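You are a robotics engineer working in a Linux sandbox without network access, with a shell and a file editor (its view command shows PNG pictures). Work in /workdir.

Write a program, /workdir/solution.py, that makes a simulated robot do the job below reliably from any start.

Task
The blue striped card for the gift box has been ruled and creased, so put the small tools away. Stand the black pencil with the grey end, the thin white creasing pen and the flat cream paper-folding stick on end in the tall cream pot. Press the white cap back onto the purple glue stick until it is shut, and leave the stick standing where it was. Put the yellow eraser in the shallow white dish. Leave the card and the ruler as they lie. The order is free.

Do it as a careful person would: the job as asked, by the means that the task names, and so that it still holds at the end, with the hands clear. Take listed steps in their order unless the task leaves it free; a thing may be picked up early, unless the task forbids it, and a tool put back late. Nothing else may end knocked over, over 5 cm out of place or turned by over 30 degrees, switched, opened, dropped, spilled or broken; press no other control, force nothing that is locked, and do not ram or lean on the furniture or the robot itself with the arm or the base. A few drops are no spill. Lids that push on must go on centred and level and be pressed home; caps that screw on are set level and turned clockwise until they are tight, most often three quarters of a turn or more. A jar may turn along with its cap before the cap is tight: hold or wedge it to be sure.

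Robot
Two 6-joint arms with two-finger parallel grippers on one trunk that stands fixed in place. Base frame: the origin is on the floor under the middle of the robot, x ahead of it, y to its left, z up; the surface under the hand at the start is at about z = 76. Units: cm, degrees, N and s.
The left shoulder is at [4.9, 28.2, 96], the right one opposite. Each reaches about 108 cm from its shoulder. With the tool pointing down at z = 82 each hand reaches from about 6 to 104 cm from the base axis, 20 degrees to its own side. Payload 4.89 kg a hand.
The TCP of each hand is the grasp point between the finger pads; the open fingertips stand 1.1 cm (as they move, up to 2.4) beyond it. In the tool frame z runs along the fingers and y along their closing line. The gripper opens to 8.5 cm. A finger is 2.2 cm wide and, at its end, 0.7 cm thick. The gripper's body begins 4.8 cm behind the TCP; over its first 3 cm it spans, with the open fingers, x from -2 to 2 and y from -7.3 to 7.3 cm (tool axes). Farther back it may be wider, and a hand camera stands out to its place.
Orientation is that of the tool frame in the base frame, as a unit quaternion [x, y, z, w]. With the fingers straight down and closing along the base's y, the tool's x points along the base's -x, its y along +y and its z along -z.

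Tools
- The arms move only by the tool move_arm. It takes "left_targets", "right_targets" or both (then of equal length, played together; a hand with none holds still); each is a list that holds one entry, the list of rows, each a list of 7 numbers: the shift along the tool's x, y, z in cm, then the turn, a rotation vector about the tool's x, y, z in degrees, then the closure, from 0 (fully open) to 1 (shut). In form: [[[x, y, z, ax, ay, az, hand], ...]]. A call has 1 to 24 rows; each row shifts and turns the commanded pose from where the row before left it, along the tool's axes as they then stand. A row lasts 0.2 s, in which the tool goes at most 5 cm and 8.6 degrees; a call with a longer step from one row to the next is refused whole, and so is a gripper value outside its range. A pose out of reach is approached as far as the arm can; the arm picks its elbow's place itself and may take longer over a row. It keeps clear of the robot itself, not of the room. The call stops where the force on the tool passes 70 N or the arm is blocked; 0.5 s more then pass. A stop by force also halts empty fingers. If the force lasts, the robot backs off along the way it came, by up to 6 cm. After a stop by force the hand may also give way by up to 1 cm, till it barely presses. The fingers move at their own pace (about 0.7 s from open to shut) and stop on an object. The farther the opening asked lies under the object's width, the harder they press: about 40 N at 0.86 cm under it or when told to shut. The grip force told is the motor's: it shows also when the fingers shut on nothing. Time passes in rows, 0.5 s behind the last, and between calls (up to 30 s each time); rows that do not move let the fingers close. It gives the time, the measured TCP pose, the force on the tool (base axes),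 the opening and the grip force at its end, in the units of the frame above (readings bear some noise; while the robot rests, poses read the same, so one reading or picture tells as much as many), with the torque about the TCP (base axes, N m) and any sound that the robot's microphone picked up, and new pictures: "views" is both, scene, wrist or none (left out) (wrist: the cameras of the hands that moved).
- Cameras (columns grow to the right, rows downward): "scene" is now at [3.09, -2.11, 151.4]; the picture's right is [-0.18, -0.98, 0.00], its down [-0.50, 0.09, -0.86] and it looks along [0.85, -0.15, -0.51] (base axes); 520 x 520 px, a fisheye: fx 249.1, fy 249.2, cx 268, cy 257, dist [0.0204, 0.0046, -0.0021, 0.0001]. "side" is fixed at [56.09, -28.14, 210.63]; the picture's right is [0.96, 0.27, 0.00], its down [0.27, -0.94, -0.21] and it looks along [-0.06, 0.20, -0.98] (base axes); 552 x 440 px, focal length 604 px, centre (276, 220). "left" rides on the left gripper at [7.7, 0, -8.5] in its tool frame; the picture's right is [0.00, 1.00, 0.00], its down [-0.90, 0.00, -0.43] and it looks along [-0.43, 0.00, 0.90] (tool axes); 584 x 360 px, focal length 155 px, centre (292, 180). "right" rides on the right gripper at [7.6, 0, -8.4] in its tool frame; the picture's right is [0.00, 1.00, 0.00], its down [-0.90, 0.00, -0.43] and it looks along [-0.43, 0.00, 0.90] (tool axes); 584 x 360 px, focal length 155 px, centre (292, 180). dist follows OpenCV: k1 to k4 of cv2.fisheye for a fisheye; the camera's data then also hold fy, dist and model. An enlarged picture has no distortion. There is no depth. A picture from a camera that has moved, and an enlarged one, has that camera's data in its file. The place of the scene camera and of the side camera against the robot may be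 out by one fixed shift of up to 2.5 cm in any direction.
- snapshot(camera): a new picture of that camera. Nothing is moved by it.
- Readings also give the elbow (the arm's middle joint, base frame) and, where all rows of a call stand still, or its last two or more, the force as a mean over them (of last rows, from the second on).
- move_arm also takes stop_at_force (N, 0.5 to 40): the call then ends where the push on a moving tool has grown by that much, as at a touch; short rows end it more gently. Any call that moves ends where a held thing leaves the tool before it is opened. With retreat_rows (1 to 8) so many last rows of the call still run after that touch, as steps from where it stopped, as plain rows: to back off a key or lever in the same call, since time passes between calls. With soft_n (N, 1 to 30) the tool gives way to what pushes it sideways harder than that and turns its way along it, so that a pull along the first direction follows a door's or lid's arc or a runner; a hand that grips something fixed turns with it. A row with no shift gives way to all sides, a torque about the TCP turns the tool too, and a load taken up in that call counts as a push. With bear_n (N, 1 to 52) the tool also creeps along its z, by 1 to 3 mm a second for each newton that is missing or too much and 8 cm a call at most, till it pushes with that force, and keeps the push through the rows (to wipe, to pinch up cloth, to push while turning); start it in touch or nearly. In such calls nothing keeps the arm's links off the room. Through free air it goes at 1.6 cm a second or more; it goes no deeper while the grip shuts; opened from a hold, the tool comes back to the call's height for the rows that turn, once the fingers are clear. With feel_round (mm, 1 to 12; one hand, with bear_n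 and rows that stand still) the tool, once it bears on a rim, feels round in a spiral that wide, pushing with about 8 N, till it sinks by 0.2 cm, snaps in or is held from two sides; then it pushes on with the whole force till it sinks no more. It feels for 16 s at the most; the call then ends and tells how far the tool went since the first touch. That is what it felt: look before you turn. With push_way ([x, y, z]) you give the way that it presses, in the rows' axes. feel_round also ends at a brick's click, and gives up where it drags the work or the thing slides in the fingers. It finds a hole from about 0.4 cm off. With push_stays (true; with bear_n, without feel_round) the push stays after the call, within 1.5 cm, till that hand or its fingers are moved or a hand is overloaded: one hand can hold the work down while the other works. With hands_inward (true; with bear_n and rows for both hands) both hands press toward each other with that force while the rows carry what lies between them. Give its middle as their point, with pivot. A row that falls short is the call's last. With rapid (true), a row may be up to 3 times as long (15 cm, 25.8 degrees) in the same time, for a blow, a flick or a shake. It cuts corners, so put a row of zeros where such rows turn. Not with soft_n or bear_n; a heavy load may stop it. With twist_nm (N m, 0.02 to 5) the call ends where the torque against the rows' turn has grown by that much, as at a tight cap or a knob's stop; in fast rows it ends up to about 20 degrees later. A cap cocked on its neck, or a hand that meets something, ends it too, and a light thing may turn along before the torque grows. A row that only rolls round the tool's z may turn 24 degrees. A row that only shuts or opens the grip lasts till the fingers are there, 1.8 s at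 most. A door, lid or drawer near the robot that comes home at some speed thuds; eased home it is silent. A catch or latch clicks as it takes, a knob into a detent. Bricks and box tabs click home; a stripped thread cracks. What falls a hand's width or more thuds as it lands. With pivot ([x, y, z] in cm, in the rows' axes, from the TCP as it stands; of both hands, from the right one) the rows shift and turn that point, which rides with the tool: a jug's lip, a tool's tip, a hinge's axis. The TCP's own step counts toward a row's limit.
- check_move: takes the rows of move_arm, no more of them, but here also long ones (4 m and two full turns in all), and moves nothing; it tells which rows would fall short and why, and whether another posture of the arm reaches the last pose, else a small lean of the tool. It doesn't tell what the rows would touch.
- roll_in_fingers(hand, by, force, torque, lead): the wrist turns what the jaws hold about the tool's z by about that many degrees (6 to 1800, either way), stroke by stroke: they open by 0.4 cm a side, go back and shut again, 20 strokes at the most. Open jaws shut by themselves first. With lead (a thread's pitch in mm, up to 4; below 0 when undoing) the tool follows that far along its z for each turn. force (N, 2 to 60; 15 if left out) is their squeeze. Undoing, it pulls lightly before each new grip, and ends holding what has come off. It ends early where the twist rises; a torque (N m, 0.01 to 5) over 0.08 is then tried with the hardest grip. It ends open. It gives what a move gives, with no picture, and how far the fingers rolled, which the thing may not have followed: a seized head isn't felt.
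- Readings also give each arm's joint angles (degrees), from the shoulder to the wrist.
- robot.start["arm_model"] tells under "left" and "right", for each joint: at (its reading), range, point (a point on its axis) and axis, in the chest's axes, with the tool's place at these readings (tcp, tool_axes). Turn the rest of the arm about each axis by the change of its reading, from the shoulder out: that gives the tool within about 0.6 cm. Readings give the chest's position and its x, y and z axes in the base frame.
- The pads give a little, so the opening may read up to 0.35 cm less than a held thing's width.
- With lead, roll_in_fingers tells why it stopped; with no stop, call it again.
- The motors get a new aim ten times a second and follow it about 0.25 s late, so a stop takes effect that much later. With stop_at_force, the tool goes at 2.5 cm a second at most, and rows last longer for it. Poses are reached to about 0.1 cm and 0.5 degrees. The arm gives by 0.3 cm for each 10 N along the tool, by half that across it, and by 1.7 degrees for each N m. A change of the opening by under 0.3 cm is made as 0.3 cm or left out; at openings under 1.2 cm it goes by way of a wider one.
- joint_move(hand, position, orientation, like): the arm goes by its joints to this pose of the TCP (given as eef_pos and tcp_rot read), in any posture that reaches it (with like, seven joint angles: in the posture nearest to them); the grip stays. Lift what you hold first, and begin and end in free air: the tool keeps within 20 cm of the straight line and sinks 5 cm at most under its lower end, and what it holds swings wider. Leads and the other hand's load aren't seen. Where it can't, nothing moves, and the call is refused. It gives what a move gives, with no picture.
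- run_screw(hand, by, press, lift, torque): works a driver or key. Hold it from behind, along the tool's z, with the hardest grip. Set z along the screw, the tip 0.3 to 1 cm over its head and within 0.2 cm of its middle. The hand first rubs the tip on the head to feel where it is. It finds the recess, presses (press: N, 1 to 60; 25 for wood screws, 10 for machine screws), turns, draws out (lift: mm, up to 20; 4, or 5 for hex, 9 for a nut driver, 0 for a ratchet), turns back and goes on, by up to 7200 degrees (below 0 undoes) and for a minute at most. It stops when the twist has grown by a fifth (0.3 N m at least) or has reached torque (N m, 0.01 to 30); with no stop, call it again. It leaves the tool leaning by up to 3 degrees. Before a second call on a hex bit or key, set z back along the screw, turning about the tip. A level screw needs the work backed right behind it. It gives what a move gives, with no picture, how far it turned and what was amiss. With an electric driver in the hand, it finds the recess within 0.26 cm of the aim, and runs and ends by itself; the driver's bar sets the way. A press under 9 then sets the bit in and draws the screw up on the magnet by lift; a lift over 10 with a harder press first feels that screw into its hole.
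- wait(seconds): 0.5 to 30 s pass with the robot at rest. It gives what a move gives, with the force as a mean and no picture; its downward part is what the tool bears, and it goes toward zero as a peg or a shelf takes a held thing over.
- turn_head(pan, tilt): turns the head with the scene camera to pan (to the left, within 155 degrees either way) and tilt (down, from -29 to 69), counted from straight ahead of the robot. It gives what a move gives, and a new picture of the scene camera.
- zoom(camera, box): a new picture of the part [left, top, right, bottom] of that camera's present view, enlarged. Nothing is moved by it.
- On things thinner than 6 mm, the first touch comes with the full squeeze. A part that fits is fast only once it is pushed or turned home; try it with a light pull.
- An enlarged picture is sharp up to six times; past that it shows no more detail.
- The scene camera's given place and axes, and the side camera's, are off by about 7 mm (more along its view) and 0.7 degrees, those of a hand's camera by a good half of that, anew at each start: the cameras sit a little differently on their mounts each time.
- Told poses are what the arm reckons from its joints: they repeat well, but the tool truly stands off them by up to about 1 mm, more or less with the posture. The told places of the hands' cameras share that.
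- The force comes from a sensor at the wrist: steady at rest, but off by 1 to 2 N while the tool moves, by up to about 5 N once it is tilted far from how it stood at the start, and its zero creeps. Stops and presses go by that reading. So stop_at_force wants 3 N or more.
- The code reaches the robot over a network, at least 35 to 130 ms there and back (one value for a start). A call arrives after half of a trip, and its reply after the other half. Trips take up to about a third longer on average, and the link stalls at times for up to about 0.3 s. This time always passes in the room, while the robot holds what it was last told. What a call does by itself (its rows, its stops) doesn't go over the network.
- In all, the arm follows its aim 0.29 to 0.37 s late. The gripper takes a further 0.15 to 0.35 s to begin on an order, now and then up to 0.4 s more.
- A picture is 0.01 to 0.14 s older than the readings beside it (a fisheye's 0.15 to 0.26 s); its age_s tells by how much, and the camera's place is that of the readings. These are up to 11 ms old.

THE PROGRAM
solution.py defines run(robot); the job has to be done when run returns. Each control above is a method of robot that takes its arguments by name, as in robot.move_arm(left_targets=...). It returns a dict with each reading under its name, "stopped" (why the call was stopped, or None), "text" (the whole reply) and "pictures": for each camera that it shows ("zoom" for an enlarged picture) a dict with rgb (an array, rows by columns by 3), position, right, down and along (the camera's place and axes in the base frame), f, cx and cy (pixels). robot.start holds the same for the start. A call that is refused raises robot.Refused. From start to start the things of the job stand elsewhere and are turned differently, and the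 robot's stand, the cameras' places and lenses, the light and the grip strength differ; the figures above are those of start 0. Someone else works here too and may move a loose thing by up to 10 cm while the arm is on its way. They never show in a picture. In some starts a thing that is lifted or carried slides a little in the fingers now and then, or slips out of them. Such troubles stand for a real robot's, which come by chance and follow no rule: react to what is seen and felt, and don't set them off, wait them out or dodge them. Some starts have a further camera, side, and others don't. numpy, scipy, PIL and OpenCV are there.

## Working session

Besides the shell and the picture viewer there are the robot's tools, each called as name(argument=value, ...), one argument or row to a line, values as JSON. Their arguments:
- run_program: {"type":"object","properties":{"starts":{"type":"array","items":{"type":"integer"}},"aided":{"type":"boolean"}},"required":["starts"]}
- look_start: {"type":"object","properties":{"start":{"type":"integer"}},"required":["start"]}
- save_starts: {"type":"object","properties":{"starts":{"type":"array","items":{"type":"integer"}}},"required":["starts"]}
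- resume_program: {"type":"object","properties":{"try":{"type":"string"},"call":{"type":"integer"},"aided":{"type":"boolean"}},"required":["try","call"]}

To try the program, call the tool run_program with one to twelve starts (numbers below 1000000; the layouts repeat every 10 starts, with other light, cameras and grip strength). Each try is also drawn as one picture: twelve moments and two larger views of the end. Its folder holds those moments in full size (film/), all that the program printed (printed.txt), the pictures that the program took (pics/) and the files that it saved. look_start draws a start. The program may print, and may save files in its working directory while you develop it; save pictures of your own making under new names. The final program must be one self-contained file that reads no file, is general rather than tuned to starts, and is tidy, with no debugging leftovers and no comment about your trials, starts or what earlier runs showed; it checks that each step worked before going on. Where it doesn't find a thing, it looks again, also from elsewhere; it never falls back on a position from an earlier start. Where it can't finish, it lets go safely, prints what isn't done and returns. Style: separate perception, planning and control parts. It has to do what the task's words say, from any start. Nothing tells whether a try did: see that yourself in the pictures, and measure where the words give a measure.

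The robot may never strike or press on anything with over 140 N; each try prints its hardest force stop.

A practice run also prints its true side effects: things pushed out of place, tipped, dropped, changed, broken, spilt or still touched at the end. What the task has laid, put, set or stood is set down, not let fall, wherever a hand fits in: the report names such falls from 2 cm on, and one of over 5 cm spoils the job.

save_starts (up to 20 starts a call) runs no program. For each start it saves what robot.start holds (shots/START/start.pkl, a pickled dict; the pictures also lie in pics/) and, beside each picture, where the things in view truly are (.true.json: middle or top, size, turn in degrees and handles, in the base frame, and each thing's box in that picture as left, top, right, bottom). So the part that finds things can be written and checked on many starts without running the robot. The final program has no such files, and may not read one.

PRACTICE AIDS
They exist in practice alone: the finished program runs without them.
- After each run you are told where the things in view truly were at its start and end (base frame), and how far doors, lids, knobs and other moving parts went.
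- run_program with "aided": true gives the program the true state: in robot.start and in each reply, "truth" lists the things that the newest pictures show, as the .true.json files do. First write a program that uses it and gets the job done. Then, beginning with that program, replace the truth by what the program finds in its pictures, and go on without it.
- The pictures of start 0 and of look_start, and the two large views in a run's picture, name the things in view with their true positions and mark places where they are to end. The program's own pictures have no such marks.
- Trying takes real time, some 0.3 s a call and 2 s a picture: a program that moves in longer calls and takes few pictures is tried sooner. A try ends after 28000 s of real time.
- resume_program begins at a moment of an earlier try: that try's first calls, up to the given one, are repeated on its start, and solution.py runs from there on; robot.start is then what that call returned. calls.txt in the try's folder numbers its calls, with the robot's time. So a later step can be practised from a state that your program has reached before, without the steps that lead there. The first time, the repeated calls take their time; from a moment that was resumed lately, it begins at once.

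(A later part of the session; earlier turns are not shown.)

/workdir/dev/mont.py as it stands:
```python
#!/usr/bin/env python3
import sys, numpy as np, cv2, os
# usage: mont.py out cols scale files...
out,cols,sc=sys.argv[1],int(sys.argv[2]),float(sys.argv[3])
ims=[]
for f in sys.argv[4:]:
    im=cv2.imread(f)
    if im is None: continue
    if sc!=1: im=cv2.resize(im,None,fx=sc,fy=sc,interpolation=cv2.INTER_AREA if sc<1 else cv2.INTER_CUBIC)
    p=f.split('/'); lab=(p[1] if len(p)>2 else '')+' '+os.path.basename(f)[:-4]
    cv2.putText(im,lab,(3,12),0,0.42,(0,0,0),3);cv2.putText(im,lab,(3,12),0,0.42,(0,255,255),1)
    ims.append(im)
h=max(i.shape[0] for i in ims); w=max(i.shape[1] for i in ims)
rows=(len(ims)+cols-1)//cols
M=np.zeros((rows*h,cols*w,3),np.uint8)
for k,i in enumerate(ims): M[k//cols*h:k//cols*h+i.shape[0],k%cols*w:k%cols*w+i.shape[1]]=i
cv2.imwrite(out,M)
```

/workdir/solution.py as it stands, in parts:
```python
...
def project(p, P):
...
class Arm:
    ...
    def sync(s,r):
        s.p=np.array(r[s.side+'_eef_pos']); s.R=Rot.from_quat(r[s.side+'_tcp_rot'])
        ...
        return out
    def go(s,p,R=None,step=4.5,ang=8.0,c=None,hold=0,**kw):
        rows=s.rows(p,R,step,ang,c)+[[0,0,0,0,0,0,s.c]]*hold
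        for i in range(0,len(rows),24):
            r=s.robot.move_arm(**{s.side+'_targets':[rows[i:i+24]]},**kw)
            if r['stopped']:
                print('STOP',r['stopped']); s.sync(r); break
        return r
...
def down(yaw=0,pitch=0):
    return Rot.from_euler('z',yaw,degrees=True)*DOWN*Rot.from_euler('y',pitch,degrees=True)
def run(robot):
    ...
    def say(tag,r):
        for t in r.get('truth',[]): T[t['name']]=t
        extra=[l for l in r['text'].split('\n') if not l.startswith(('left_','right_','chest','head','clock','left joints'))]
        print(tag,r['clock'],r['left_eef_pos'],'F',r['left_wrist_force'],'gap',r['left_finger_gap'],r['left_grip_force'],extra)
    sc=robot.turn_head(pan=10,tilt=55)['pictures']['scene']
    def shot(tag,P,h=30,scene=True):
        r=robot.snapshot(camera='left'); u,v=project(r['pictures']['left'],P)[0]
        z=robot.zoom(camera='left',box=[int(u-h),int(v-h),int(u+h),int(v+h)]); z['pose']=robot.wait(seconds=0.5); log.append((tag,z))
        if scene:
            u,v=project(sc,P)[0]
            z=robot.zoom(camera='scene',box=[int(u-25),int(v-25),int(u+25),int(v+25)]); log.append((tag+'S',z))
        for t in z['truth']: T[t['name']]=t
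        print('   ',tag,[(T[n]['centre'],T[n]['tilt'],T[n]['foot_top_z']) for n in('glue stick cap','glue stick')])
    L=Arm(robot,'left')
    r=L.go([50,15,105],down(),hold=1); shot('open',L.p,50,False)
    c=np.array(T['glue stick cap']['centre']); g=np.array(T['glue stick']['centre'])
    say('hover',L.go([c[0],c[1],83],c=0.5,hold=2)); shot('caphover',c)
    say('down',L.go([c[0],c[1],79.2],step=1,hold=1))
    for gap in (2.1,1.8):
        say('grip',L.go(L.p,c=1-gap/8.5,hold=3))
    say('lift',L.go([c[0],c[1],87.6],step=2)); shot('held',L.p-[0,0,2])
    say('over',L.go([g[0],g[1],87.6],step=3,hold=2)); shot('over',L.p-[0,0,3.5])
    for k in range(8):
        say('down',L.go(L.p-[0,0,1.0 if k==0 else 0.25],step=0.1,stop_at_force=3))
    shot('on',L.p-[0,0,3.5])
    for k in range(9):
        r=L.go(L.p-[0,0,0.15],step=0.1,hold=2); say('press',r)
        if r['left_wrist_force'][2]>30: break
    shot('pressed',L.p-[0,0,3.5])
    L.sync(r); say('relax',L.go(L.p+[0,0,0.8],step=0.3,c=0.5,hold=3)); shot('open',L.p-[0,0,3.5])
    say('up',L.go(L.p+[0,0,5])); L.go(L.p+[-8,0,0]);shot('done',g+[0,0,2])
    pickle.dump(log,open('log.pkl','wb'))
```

View /workdir/dev/a.png

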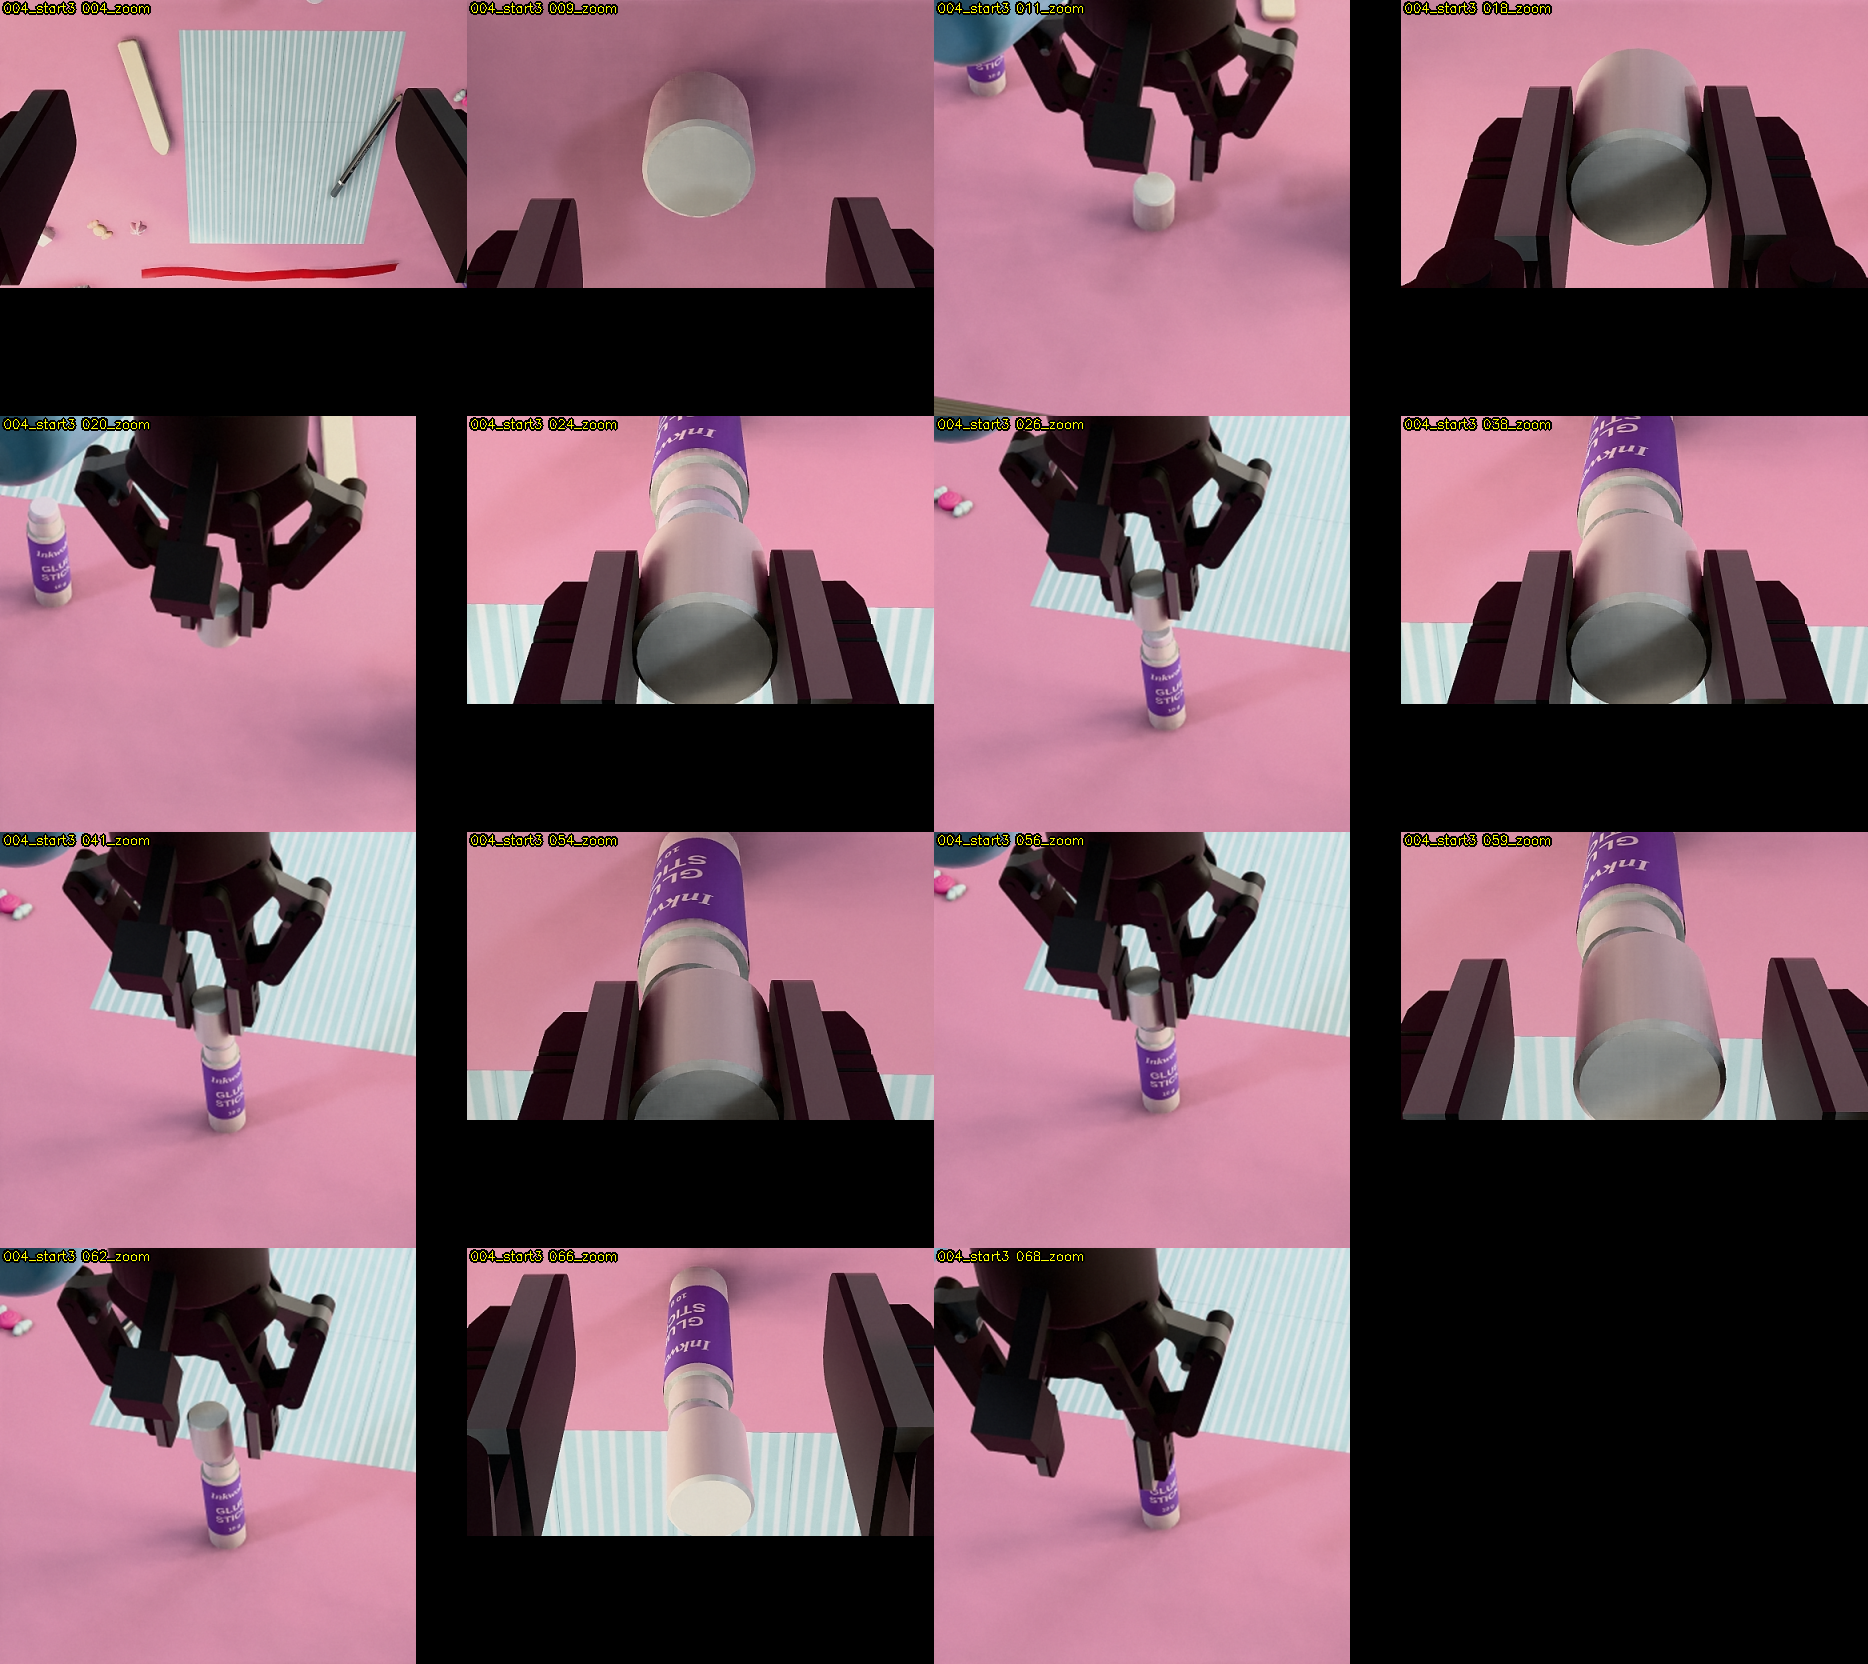

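```bash
cd /workdir; python3 - <<'E'
s=open('solution.py').read()
a=s.index("    for gap in (2.1,1.8):"); b=s.index("    shot('pressed'")
s=s[:a]+'''    for gap in (1.8,1.5,1.0,0):
        say('grip',L.go(L.p,c=1-gap/8.5,hold=3))
    say('lift',L.go([c[0],c[1],87.6],step=2)); shot('held',L.p-[0,0,2],scene=False)
    for dx,dy in [(0,-0.04),(0,-0.08),(0,-0.26),(0,-0.31),(0,-0.36),(0.1,-0.17),(0.15,-0.17),(-0.1,-0.17),(-0.15,-0.17),(-0.2,-0.17)]:
        L.go([g[0]+dx,g[1]+dy,87.6],step=3)
        say(f'try {dx} {dy}',L.go(L.p-[0,0,1.35],step=0.15,stop_at_force=3,keepxy=True))
        L.go([*L.p[:2],87.6],step=3)
    say('over',L.go([g[0]-0.03,g[1]-0.17,87.6],step=3,hold=2)); shot('over',L.p-[0,0,3.5],scene=False)
    L.go(L.p-[0,0,1.0],step=0.2)
    for k in range(30):
        r=L.go(L.p-[0,0,0.12],step=0.1,hold=2); say('press',r)
        if r['left_wrist_force'][2]>30: break
'''+s[b:]
s=s.replace("hold=0,**kw):","hold=0,keepxy=False,**kw):").replace("print('STOP',r['stopped']); s.sync(r); break","s.p=np.r_[s.p[:2],r[s.side+'_eef_pos'][2]]; break")
s=s.replace("L.go(L.p+[-8,0,0]);shot","L.go(L.p+[0,0,10]);L.go(L.p+[8,0,0]);shot").replace("r['left_grip_force'],extra)","r['left_grip_force'],[e[:40] for e in extra])")
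open('solution.py','w').write(s)
E
```

```text
(no output)
```

run_program(
  starts=[3],
  aided=true,
)

```text
start 3: the program ran to its end; ended at 124 s after 100 calls; force stops 0; side effects: none; picture: runs/005_start3/film.png
truly, at the start (base frame, cm): graphite pencil middle [76.5, 29.2, 76.4], turned 158.0 degrees; brush pot middle [50.1, -4.9, 80.5], turned -156.0 degrees; creasing pen middle [64.8, -13.9, 76.5], turned -45.0 degrees; paper burnisher middle [70.3, 6.3, 76.3], turned 10.0 degrees; glue stick middle [55.5, 21.1, 79.7], turned -47.0 degrees; eraser middle [88.9, -8.7, 76.5], turned 43.0 degrees; bead dish middle [53.1, -36.3, 77.9], turned 126.0 degrees; gift tag middle [67.0, -26.0, 76.0], its own corners [[62.3, -23.4, 76.0], [62.8, -29.4, 76.0], [71.7, -28.6, 76.0], [71.2, -22.6, 76.0]], 100% lying open; glue stick cap middle [48.0, 10.0, 77.2], turned -90.0 degrees; gift tag middle [66.5, -35.5, 76.0], its own corners [[62.4, -32.0, 76.0], [61.7, -37.9, 76.0], [70.6, -39.0, 76.0], [71.3, -33.1, 76.0]], 100% lying open; wooden star middle [82.4, -28.0, 76.2], turned -90.0 degrees; star stamp middle [79.0, -38.0, 79.0], turned -98.0 degrees; ink pad lid middle [67.4, -48.0, 77.7], turned to -0.0 degrees (shut 0.0, open 150.0); ink pad middle [67.5, -48.0, 76.7], turned -90.0 degrees; wrapped sweet middle [93.5, -19.5, 76.6], turned -105.0 degrees; striped card middle [77.5, 20.4, 76.0], its own corners [[62.5, 31.4, 76.0], [62.3, 10.0, 76.0], [92.0, 9.6, 76.0], [92.2, 31.1, 76.0]], 100% lying open
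truly, at the end (base frame, cm): graphite pencil middle [76.5, 29.2, 76.4], turned 158.0 degrees; brush pot middle [50.1, -4.9, 80.5], turned -156.0 degrees; creasing pen middle [64.8, -13.9, 76.5], turned -45.0 degrees; paper burnisher middle [70.3, 6.3, 76.3], turned 10.0 degrees; glue stick middle [55.7, 21.1, 79.7], turned -48.0 degrees; eraser middle [88.9, -8.7, 76.5], turned 43.0 degrees; bead dish middle [53.1, -36.3, 77.9], turned 126.0 degrees; glue stick cap middle [55.3, 21.0, 84.4], turned -87.0 degrees; striped card middle [77.5, 20.4, 76.0], its own corners [[62.5, 31.4, 76.0], [62.3, 10.0, 76.0], [92.0, 9.6, 76.0], [92.2, 31.1, 76.0]], 100% lying open; bonbon charm middle [70.4, 39.0, 76.3], turned -117.0 degrees; gift tag middle [67.0, -26.0, 76.0], its own corners [[62.3, -23.4, 76.0], [62.8, -29.4, 76.0], [71.7, -28.6, 76.0], [71.2, -22.6, 76.0]], 100% lying open; gift tag middle [66.5, -35.5, 76.0], its own corners [[62.4, -32.0, 76.0], [61.7, -37.9, 76.0], [70.6, -39.0, 76.0], [71.3, -33.1, 76.0]], 100% lying open; wooden star middle [82.4, -28.0, 76.2], turned -90.0 degrees; star stamp middle [79.0, -38.0, 79.0], turned -98.0 degrees; starfish charm middle [89.0, 3.6, 76.4], turned -90.0 degrees; ink pad lid middle [67.4, -48.0, 77.7], turned to -0.0 degrees (shut 0.0, open 150.0)
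truly, parts that move: ink pad lid turns from 0 (shut) to 150 (open) degrees: -0 at the start, -0 to -0 on the way, -0 at the end
6.0, 83.4])]
press 69.6 [55.5, 20.94, 86.56] F [0.7, 0.5, 2.3] gap 2.24 19.5 []
press 71.1 [55.53, 20.93, 86.54] F [0.6, 0.5, 5.2] gap 2.24 19.3 []
press 72.7 [55.54, 20.93, 86.54] F [0.4, 0.3, 7.7] gap 2.24 19.9 []
press 74.2 [55.56, 20.93, 86.52] F [0.3, 0.6, 10.0] gap 2.24 19.4 []
press 75.8 [55.53, 20.91, 86.51] F [0.7, 0.8, 12.0] gap 2.24 19.2 []
press 77.3 [55.58, 20.97, 86.43] F [0.3, 0.1, 14.1] gap 2.24 19.4 []
press 78.9 [55.55, 20.94, 86.4] F [-0.1, 0.9, 14.4] gap 2.24 19.3 []
press 80.4 [55.59, 20.91, 86.23] F [-0.3, 0.5, 14.7] gap 2.24 19.2 []
press 82.0 [55.54, 20.97, 86.08] F [-0.1, -0.2, 14.8] gap 2.24 19.1 []
press 83.5 [55.58, 20.92, 85.94] F [-0.1, 0.2, 14.7] gap 2.24 19.0 []
press 85.1 [55.57, 20.89, 85.94] F [0.0, 0.2, 15.5] gap 2.24 18.6 []
press 86.6 [55.56, 20.92, 85.72] F [0.2, 0.0, 14.9] gap 2.24 20.0 []
press 88.2 [55.52, 20.88, 85.57] F [0.2, 0.0, 14.8] gap 2.24 19.0 []
press 89.7 [55.53, 20.91, 85.57] F [0.3, -0.4, 16.0] gap 2.24 19.7 []
press 91.3 [55.56, 20.9, 85.35] F [0.1, 0.0, 14.9] gap 2.24 19.1 []
press 92.9 [55.55, 20.92, 85.28] F [0.1, 0.0, 15.5] gap 2.24 18.8 []
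press 94.4 [55.54, 20.91, 85.2] F [0.2, -0.2, 15.7] gap 2.24 18.8 []
press 96.0 [55.52, 20.94, 85.06] F [0.4, -0.2, 15.7] gap 2.24 19.1 []
press 97.5 [55.59, 20.9, 84.97] F [0.2, -0.1, 15.5] gap 2.24 19.0 []
press 99.0 [55.55, 20.9, 84.85] F [0.1, -0.3, 15.8] gap 2.24 18.3 []
press 100.6 [55.55, 20.94, 84.72] F [0.0, -0.4, 15.7] gap 2.24 18.4 []
press 102.2 [55.55, 20.93, 84.64] F [0.0, 0.3, 15.7] gap 2.24 18.8 []
press 103.7 [55.54, 20.9, 84.46] F [0.3, 0.2, 15.8] gap 2.24 18.7 []
press 105.3 [55.54, 20.95, 84.35] F [0.7, -0.1, 15.3] gap 2.24 18.5 []
press 106.8 [55.54, 20.92, 84.21] F [0.1, -0.1, 15.5] gap 2.24 18.6 []
press 108.4 [55.57, 20.96, 84.12] F [-0.7, 0.0, 18.0] gap 2.21 18.2 []
press 109.9 [55.57, 20.99, 84.02] F [0.6, 0.9, 16.0] gap 2.24 18.8 []
press 111.5 [55.61, 20.98, 83.95] F [0.4, 1.5, 17.7] gap 2.21 18.3 []
press 113.0 [55.65, 20.98, 83.94] F [-0.4, 1.6, 20.2] gap 2.21 17.9 []
press 114.6 [55.6, 20.97, 83.46] F [0.8, 0.4, 10.4] gap 2.21 17.8 []
    pressed [([55.4, 21.1, 84.4], 12, [83.0, 85.9]), ([55.7, 21.1, 79.7], 0, [76.0, 83.4])]
relax 118.0 [55.55, 20.95, 83.79] F [1.0, 0.2, 0.1] gap 4.32 0.0 []
    open [([55.3, 21.0, 84.4], 19, [82.9, 86.0]), ([55.7, 21.1, 79.7], 0, [76.0, 83.4])]
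up 120.5 [55.51, 20.95, 88.8] F [0.6, -0.2, 0.3] gap 4.32 0.0 []
    done [([55.3, 21.0, 84.4], 19, [82.9, 86.0]), ([55.7, 21.1, 79.7], 0, [76.0, 83.4])]
```

```bash
cd /workdir; cut -c1-150 runs/005_start3/printed.txt | head -23;  P=runs/005_start3/pics; ls $P | grep zoom.png; dev/mont.py dev/a.png 2 1.4 $(ls $P/*_zoom.png | sed -n '4,6p;10p')
```

```text
    open [([48.0, 10.0, 77.2], 0, [76.0, 78.5]), ([55.5, 21.1, 79.7], 0, [76.0, 83.4])]
hover 6.4 [48.02, 10.0, 83.05] F [0.1, 0.1, -0.3] gap 4.22 0.1 []
    caphover [([48.0, 10.0, 77.2], 0, [76.0, 78.5]), ([55.5, 21.1, 79.7], 0, [76.0, 83.4])]
down 9.5 [48.0, 10.0, 79.16] F [0.1, 0.5, 0.0] gap 4.22 0.0 []
grip 11.5 [48.0, 10.0, 79.16] F [0.3, 0.2, 0.1] gap 2.24 11.2 []
grip 13.1 [48.0, 10.0, 79.16] F [0.3, 0.5, -0.2] gap 2.24 18.8 []
grip 14.6 [48.0, 10.01, 79.16] F [0.4, 0.4, -0.2] gap 2.24 19.8 []
grip 16.2 [48.0, 10.01, 79.16] F [0.5, 0.3, 0.0] gap 2.24 19.8 []
lift 17.9 [48.04, 10.05, 87.58] F [0.7, 0.2, -0.3] gap 2.24 19.0 []
    held [([48.0, 10.1, 85.7], 0, [84.4, 86.9]), ([55.5, 21.1, 79.7], 0, [76.0, 83.4])]
try 0 -0.04 23.4 [55.58, 21.08, 86.55] F [1.0, -0.4, 0.8] gap 2.24 19.3 ['stopped in row 9 (left hand): the force ']
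try 0 -0.08 27.8 [55.56, 21.07, 86.55] F [-0.1, -0.1, 1.1] gap 2.24 19.5 ['stopped in row 9 (left hand): the force ']
try 0 -0.26 32.2 [55.55, 20.85, 86.56] F [0.8, -0.7, 0.8] gap 2.24 19.3 ['stopped in row 9 (left hand): the force ']
try 0 -0.31 36.6 [55.58, 20.84, 86.58] F [0.0, 0.0, 0.6] gap 2.24 19.2 ['stopped in row 9 (left hand): the force ']
try 0 -0.36 41.0 [55.56, 20.73, 86.57] F [0.2, -0.4, 1.0] gap 2.24 19.4 ['stopped in row 9 (left hand): the force ']
try 0.1 -0.17 45.4 [55.65, 20.96, 86.59] F [0.9, -0.3, 0.3] gap 2.24 19.0 ['stopped in row 9 (left hand): the force ']
try 0.15 -0.17 49.7 [55.7, 20.95, 86.57] F [0.1, 0.2, 1.2] gap 2.24 18.9 ['stopped in row 9 (left hand): the force ']
try -0.1 -0.17 54.0 [55.42, 20.95, 86.58] F [-0.2, 0.6, 0.8] gap 2.24 19.5 ['stopped in row 9 (left hand): the force ']
try -0.15 -0.17 58.4 [55.43, 20.96, 86.59] F [0.3, -0.5, 0.9] gap 2.24 19.9 ['stopped in row 9 (left hand): the force ']
try -0.2 -0.17 62.7 [55.39, 20.94, 86.56] F [0.6, -0.3, 1.0] gap 2.24 19.2 ['stopped in row 9 (left hand): the force ']
over 65.0 [55.47, 20.96, 87.58] F [0.3, -0.1, -0.1] gap 2.24 19.7 []
    over [([55.4, 21.0, 85.7], 0, [84.4, 86.9]), ([55.5, 21.1, 79.7], 0, [76.0, 83.4])]
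press 69.6 [55.5, 20.94, 86.56] F [0.7, 0.5, 2.3] gap 2.24 19.5 []
004_zoom.png
009_zoom.png
011_zoom.png
020_zoom.png
063_zoom.png
105_zoom.png
107_zoom.png
110_zoom.png
113_zoom.png
118_zoom.png
120_zoom.png
```

View /workdir/dev/a.png

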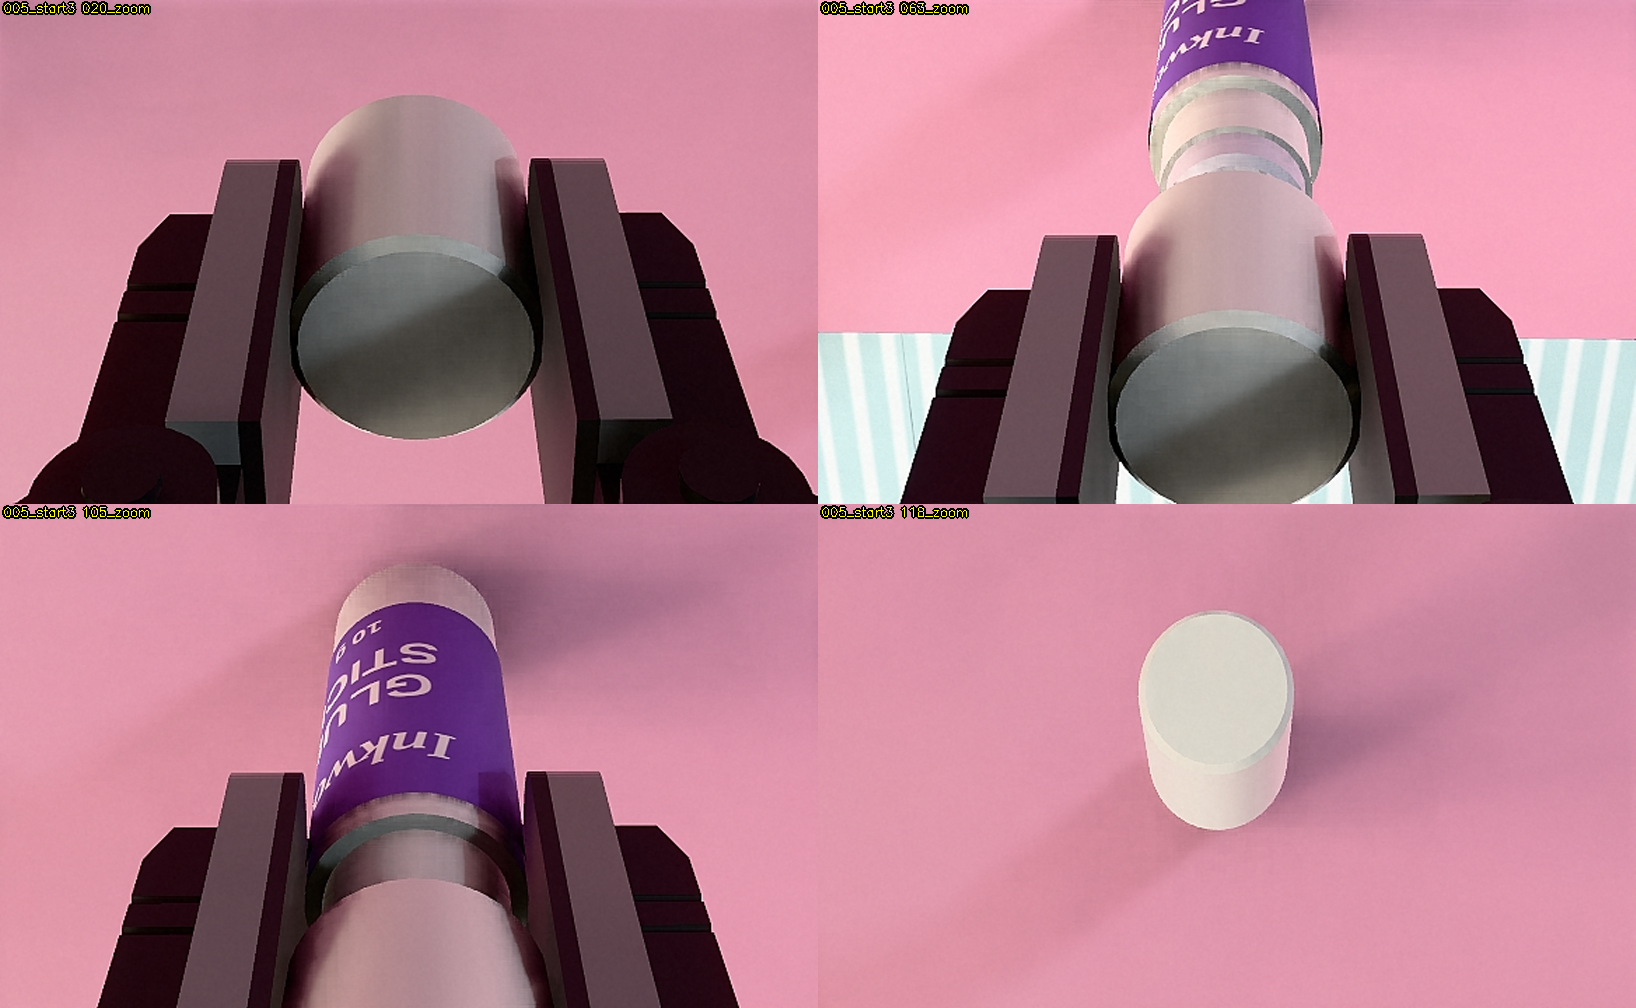

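```bash
cd /workdir; python3 - <<'E'
s=open('solution.py').read()
a=s.index("    for gap in (1.8,"); b=s.index("    shot('pressed'")
s=s[:a]+'''    say('grip',L.go(L.p,c=1,hold=5))
    L.go([c[0],c[1],100],step=3)
    L.go([50,5,108],down(-45,-30))
    L.go([50,5,108],down(-110,-65))
    Rr=Arm(robot,'right')
    Rr.go([50,-20,108],down(20,0))
    Rr.go([44,-12,106],down(70,-65))
    r=Rr.go([47.5,-2,106.5],down(70,-72),views='wrist')
    u,v=project(r['pictures']['right'],L.p+L.R.apply([0,0,3]))[0]
    log.append(('mouth',robot.zoom(camera='right',box=[int(u-30),int(v-30),int(u+30),int(v+30)])))
    Rr.go([44,-14,108],down(70,-65));Rr.go([50,-25,110],down(0,0))
    L.go([50,5,108],down(-45,-30));L.go([g[0],g[1],100],down())
    say('lift',L.go([g[0],g[1],87.6],step=2))
    good=[]
    for dx in np.arange(-0.12,0.13,0.04):
      for dy in np.arange(-0.21,0.02,0.04):
        L.go([g[0]+dx,g[1]+dy,86.9],step=3)
        r=L.go(L.p-[0,0,0.6],step=0.15,stop_at_force=3,keepxy=True)
        say(f'try {dx:.2f} {dy:.2f}',r)
        if not r['stopped']: good.append((dx,dy))
        L.go([*L.p[:2],86.9],step=3)
    print(good)
    dx,dy=good[-1] if good else (0,-0.09)
    say('over',L.go([g[0]+dx,g[1]+dy,86.9],step=3,hold=2)); shot('over',L.p-[0,0,3.5],scene=False)
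    L.go(L.p-[0,0,0.3],step=0.15)
    for k in range(20 if good else 4):
        r=L.go(L.p-[0,0,0.12],step=0.1,hold=2); say('press',r)
        if r['left_wrist_force'][2]>30: break
'''+s[b:]
open('solution.py','w').write(s)
E
```

```text
(no output)
```

run_program(
  starts=[3],
  aided=true,
)

```text
start 3: the program ran to its end; ended at 227 s after 191 calls; force stops 0; side effects: none; picture: runs/006_start3/film.png
truly, at the start (base frame, cm): graphite pencil middle [76.5, 29.2, 76.4], turned 158.0 degrees; brush pot middle [50.1, -4.9, 80.5], turned -156.0 degrees; creasing pen middle [64.8, -13.9, 76.5], turned -45.0 degrees; paper burnisher middle [70.3, 6.3, 76.3], turned 10.0 degrees; glue stick middle [55.5, 21.1, 79.7], turned -47.0 degrees; eraser middle [88.9, -8.7, 76.5], turned 43.0 degrees; bead dish middle [53.1, -36.3, 77.9], turned 126.0 degrees; gift tag middle [67.0, -26.0, 76.0], its own corners [[62.3, -23.4, 76.0], [62.8, -29.4, 76.0], [71.7, -28.6, 76.0], [71.2, -22.6, 76.0]], 100% lying open; glue stick cap middle [48.0, 10.0, 77.2], turned -90.0 degrees; gift tag middle [66.5, -35.5, 76.0], its own corners [[62.4, -32.0, 76.0], [61.7, -37.9, 76.0], [70.6, -39.0, 76.0], [71.3, -33.1, 76.0]], 100% lying open; wooden star middle [82.4, -28.0, 76.2], turned -90.0 degrees; star stamp middle [79.0, -38.0, 79.0], turned -98.0 degrees; ink pad lid middle [67.4, -48.0, 77.7], turned to -0.0 degrees (shut 0.0, open 150.0); ink pad middle [67.5, -48.0, 76.7], turned -90.0 degrees; wrapped sweet middle [93.5, -19.5, 76.6], turned -105.0 degrees; striped card middle [77.5, 20.4, 76.0], its own corners [[62.5, 31.4, 76.0], [62.3, 10.0, 76.0], [92.0, 9.6, 76.0], [92.2, 31.1, 76.0]], 100% lying open
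truly, at the end (base frame, cm): graphite pencil middle [76.5, 29.2, 76.4], turned 158.0 degrees; brush pot middle [50.1, -4.9, 80.5], turned -156.0 degrees; creasing pen middle [64.8, -13.9, 76.5], turned -45.0 degrees; paper burnisher middle [70.3, 6.3, 76.3], turned 10.0 degrees; glue stick middle [55.7, 21.2, 79.7], turned -45.0 degrees; eraser middle [88.9, -8.7, 76.5], turned 43.0 degrees; bead dish middle [53.1, -36.3, 77.9], turned 126.0 degrees; glue stick cap middle [55.7, 21.2, 83.1], turned -90.0 degrees; striped card middle [77.5, 20.4, 76.0], its own corners [[62.5, 31.4, 76.0], [62.3, 10.0, 76.0], [92.0, 9.6, 76.0], [92.2, 31.1, 76.0]], 100% lying open; bonbon charm middle [70.4, 39.0, 76.3], turned -117.0 degrees; gift tag middle [67.0, -26.0, 76.0], its own corners [[62.3, -23.4, 76.0], [62.8, -29.4, 76.0], [71.7, -28.6, 76.0], [71.2, -22.6, 76.0]], 100% lying open; starfish charm middle [89.0, 3.6, 76.4], turned -90.0 degrees; gift tag middle [66.5, -35.5, 76.0], its own corners [[62.4, -32.0, 76.0], [61.7, -37.9, 76.0], [70.6, -39.0, 76.0], [71.3, -33.1, 76.0]], 100% lying open; bonbon charm middle [89.3, -1.0, 76.3], turned -144.0 degrees; ribbon middle [97.6, 19.5, 76.1], its own corners [[95.5, 35.8, 76.4], [96.6, 3.3, 76.2], [98.4, 3.2, 76.2], [97.2, 35.7, 76.1]], 100% lying open; ink pad lid middle [67.4, -48.0, 77.7], turned to -0.0 degrees (shut 0.0, open 150.0)
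truly, parts that move: ink pad lid turns from 0 (shut) to 150 (open) degrees: -0 at the start, -0 to -0 on the way, -0 at the end
99999999999997)), (np.float64(0.08000000000000004), np.float64(-0.04999999999999996)), (np.float64(0.08000000000000004), np.float64(-0.009999999999999953)), (np.float64(0.12000000000000005), np.float64(-0.21)), (np.float64(0.12000000000000005), np.float64(-0.16999999999999998)), (np.float64(0.12000000000000005), np.float64(-0.12999999999999998)), (np.float64(0.12000000000000005), np.float64(-0.08999999999999997)), (np.float64(0.12000000000000005), np.float64(-0.04999999999999996)), (np.float64(0.12000000000000005), np.float64(-0.009999999999999953))]
over 184.1 [55.66, 21.11, 86.89] F [0.3, -0.3, 0.1] gap 2.24 19.4 []
    over [([55.6, 21.2, 85.0], 0, [83.7, 86.2]), ([55.6, 21.2, 80.3], 0, [76.6, 84.0])]
press 188.1 [55.69, 21.12, 86.47] F [0.4, 0.0, 0.1] gap 2.24 19.8 []
press 189.6 [55.68, 21.13, 86.36] F [0.1, 0.3, -0.1] gap 2.24 19.7 []
press 191.2 [55.7, 21.1, 86.26] F [0.3, 0.1, 0.4] gap 2.24 19.7 []
press 192.8 [55.67, 21.1, 86.17] F [0.8, 0.0, 0.7] gap 2.24 19.4 []
press 194.3 [55.68, 21.1, 86.03] F [0.5, 0.3, 0.7] gap 2.24 20.3 []
press 195.8 [55.67, 21.11, 85.92] F [0.6, 0.4, 0.5] gap 2.24 20.0 []
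press 197.4 [55.7, 21.1, 85.76] F [0.7, 0.2, -0.1] gap 2.24 20.1 []
press 198.9 [55.69, 21.12, 85.64] F [0.4, 0.2, 0.2] gap 2.24 19.8 []
press 200.5 [55.69, 21.1, 85.58] F [0.5, 0.2, 0.0] gap 2.24 19.5 []
press 202.0 [55.7, 21.1, 85.43] F [0.2, 0.0, 0.1] gap 2.24 19.6 []
press 203.6 [55.7, 21.1, 85.32] F [0.3, 0.2, 0.3] gap 2.24 19.8 []
press 205.2 [55.69, 21.1, 85.17] F [0.8, 0.1, 0.6] gap 2.24 19.8 []
press 206.7 [55.69, 21.1, 85.13] F [0.5, 0.0, 2.0] gap 2.24 19.7 []
press 208.3 [55.69, 21.09, 85.1] F [0.4, 0.1, 5.3] gap 2.24 19.6 []
press 209.8 [55.73, 21.08, 85.09] F [0.2, 0.2, 7.4] gap 2.24 19.7 []
press 211.4 [55.7, 21.06, 85.08] F [0.7, 0.3, 9.9] gap 2.24 20.0 []
press 212.9 [55.72, 21.09, 84.99] F [-0.1, 0.4, 10.0] gap 2.24 20.2 ['heard: snap']
press 214.5 [55.72, 21.06, 84.99] F [0.0, 0.4, 11.9] gap 2.24 20.0 []
press 216.0 [55.75, 21.07, 84.9] F [-0.2, 0.5, 14.4] gap 2.24 20.1 []
press 217.6 [55.76, 21.11, 84.82] F [0.2, -0.4, 14.6] gap 2.24 20.3 []
    pressed [([55.7, 21.2, 83.1], 0, [81.8, 84.3]), ([55.7, 21.2, 79.7], 0, [76.0, 83.4])]
relax 220.9 [55.67, 21.12, 85.0] F [0.9, 0.5, 0.5] gap 4.29 0.1 []
    open [([55.7, 21.2, 83.1], 0, [81.8, 84.3]), ([55.7, 21.2, 79.7], 0, [76.0, 83.4])]
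up 223.6 [55.63, 21.14, 90.01] F [0.5, -0.6, 0.1] gap 4.29 0.0 []
    done [([55.7, 21.2, 83.1], 0, [81.8, 84.3]), ([55.7, 21.2, 79.7], 0, [76.0, 83.4])]
```

```bash
cd /workdir; grep ^try runs/006_start3/printed.txt | sed 's/gap 2.24//' | cut -c1-95 | head -40;  P=runs/006_start3/pics; ls $P | grep zoom.png|tr '\n' ' '; dev/mont.py dev/a.png 3 1.1 $(ls $P/*_zoom.png | sed -n '4,6p;8p;9p;11p')
```

```text
try -0.12 -0.21 39.4 [55.4, 20.93, 86.57] F [0.0, -0.8, 1.5]  20.2 ['stopped in row 4 (left han
try -0.12 -0.17 42.9 [55.41, 20.94, 86.56] F [0.5, -0.3, 0.9]  19.4 ['stopped in row 4 (left ha
try -0.12 -0.13 46.4 [55.45, 21.05, 86.56] F [0.5, -0.3, 0.8]  20.1 ['stopped in row 4 (left ha
try -0.12 -0.09 49.9 [55.42, 21.03, 86.57] F [0.4, 0.3, 0.8]  20.2 ['stopped in row 4 (left han
try -0.12 -0.05 53.4 [55.42, 21.1, 86.57] F [0.5, -0.1, 0.8]  20.5 ['stopped in row 4 (left han
try -0.12 -0.01 56.9 [55.45, 21.1, 86.56] F [0.3, -0.3, 1.0]  19.6 ['stopped in row 4 (left han
try -0.08 -0.21 60.4 [55.5, 20.89, 86.56] F [0.1, 0.1, 1.1]  19.8 ['stopped in row 4 (left hand
try -0.08 -0.17 63.9 [55.49, 20.99, 86.56] F [1.0, -0.8, 0.8]  19.7 ['stopped in row 4 (left ha
try -0.08 -0.13 67.4 [55.45, 20.98, 86.57] F [-0.4, -0.3, 1.4]  20.1 ['stopped in row 4 (left h
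try -0.08 -0.09 70.8 [55.45, 21.08, 86.55] F [0.4, 0.1, 0.7]  19.9 ['stopped in row 4 (left han
try -0.08 -0.05 74.3 [55.44, 21.07, 86.58] F [0.0, -0.2, 0.6]  19.6 ['stopped in row 4 (left ha
try -0.08 -0.01 77.8 [55.45, 21.11, 86.57] F [-0.1, -0.5, 1.3]  19.5 ['stopped in row 4 (left h
try -0.04 -0.21 81.3 [55.5, 20.91, 86.56] F [0.3, -0.5, 1.3]  19.8 ['stopped in row 4 (left han
try -0.04 -0.17 84.8 [55.52, 20.93, 86.59] F [0.1, 0.0, 1.1]  20.2 ['stopped in row 4 (left han
try -0.04 -0.13 88.2 [55.53, 21.02, 86.57] F [0.2, -0.2, 0.5]  19.4 ['stopped in row 4 (left ha
try -0.04 -0.09 91.5 [55.54, 21.02, 86.57] F [0.3, 0.2, 1.3]  19.9 ['stopped in row 4 (left han
try -0.04 -0.05 95.1 [55.47, 21.1, 86.58] F [0.6, -0.1, 0.4]  19.5 ['stopped in row 4 (left han
try -0.04 -0.01 98.6 [55.48, 21.07, 86.57] F [-0.1, -0.5, 0.8]  19.6 ['stopped in row 4 (left h
try 0.00 -0.21 102.1 [55.53, 20.89, 86.57] F [1.1, -0.2, 0.9]  19.8 ['stopped in row 4 (left ha
try 0.00 -0.17 105.6 [55.53, 20.94, 86.57] F [0.4, 0.3, 0.4]  19.6 ['stopped in row 4 (left han
try 0.00 -0.13 109.1 [55.56, 20.99, 86.58] F [0.7, 0.2, 1.1]  19.6 ['stopped in row 4 (left han
try 0.00 -0.09 112.6 [55.57, 21.01, 86.56] F [0.2, -0.1, 1.1]  20.3 ['stopped in row 4 (left ha
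try 0.00 -0.05 116.0 [55.56, 21.09, 86.57] F [0.4, -0.2, 1.4]  19.6 ['stopped in row 4 (left ha
try 0.00 -0.01 119.6 [55.59, 21.09, 86.56] F [0.6, -0.3, 0.8]  19.2 ['stopped in row 4 (left ha
try 0.04 -0.21 123.1 [55.62, 20.92, 86.57] F [0.3, 0.1, 1.4]  20.2 ['stopped in row 4 (left han
try 0.04 -0.17 126.6 [55.59, 20.99, 86.31] F [0.7, -0.2, 1.3]  19.7 []
try 0.04 -0.13 130.0 [55.58, 20.98, 86.31] F [0.6, 0.3, 0.9]  19.6 []
try 0.04 -0.09 133.5 [55.57, 20.99, 86.28] F [0.6, 0.3, 0.6]  20.0 []
try 0.04 -0.05 136.9 [55.52, 21.09, 86.32] F [0.6, -0.2, 0.3]  20.1 []
try 0.04 -0.01 140.4 [55.52, 21.09, 86.29] F [0.3, -0.2, 0.5]  20.2 []
try 0.08 -0.21 143.8 [55.65, 20.94, 86.32] F [1.0, 0.2, -0.2]  19.7 []
try 0.08 -0.17 147.3 [55.65, 20.97, 86.3] F [0.3, 0.0, 0.6]  19.4 []
try 0.08 -0.13 150.8 [55.59, 20.97, 86.29] F [0.4, 0.2, 0.3]  19.8 []
try 0.08 -0.09 154.2 [55.59, 21.07, 86.33] F [0.6, 0.0, 0.4]  19.7 []
try 0.08 -0.05 157.6 [55.58, 21.07, 86.32] F [0.4, 0.1, 0.3]  20.3 []
try 0.08 -0.01 161.1 [55.61, 21.06, 86.33] F [0.9, 0.1, 0.6]  19.9 []
try 0.12 -0.21 164.5 [55.62, 20.92, 86.34] F [1.1, -0.1, -0.4]  19.7 []
try 0.12 -0.17 168.0 [55.62, 20.99, 86.3] F [0.2, 0.3, 0.3]  19.2 []
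try 0.12 -0.13 171.4 [55.62, 20.98, 86.33] F [0.7, -0.5, -0.2]  19.7 []
try 0.12 -0.09 174.9 [55.61, 21.08, 86.35] F [0.7, 0.0, 0.4]  19.8 []
004_zoom.png 009_zoom.png 011_zoom.png 023_zoom.png 181_zoom.png 209_zoom.png 211_zoom.png 214_zoom.png 216_zoom.png 221_zoom.png 223_zoom.png 
```

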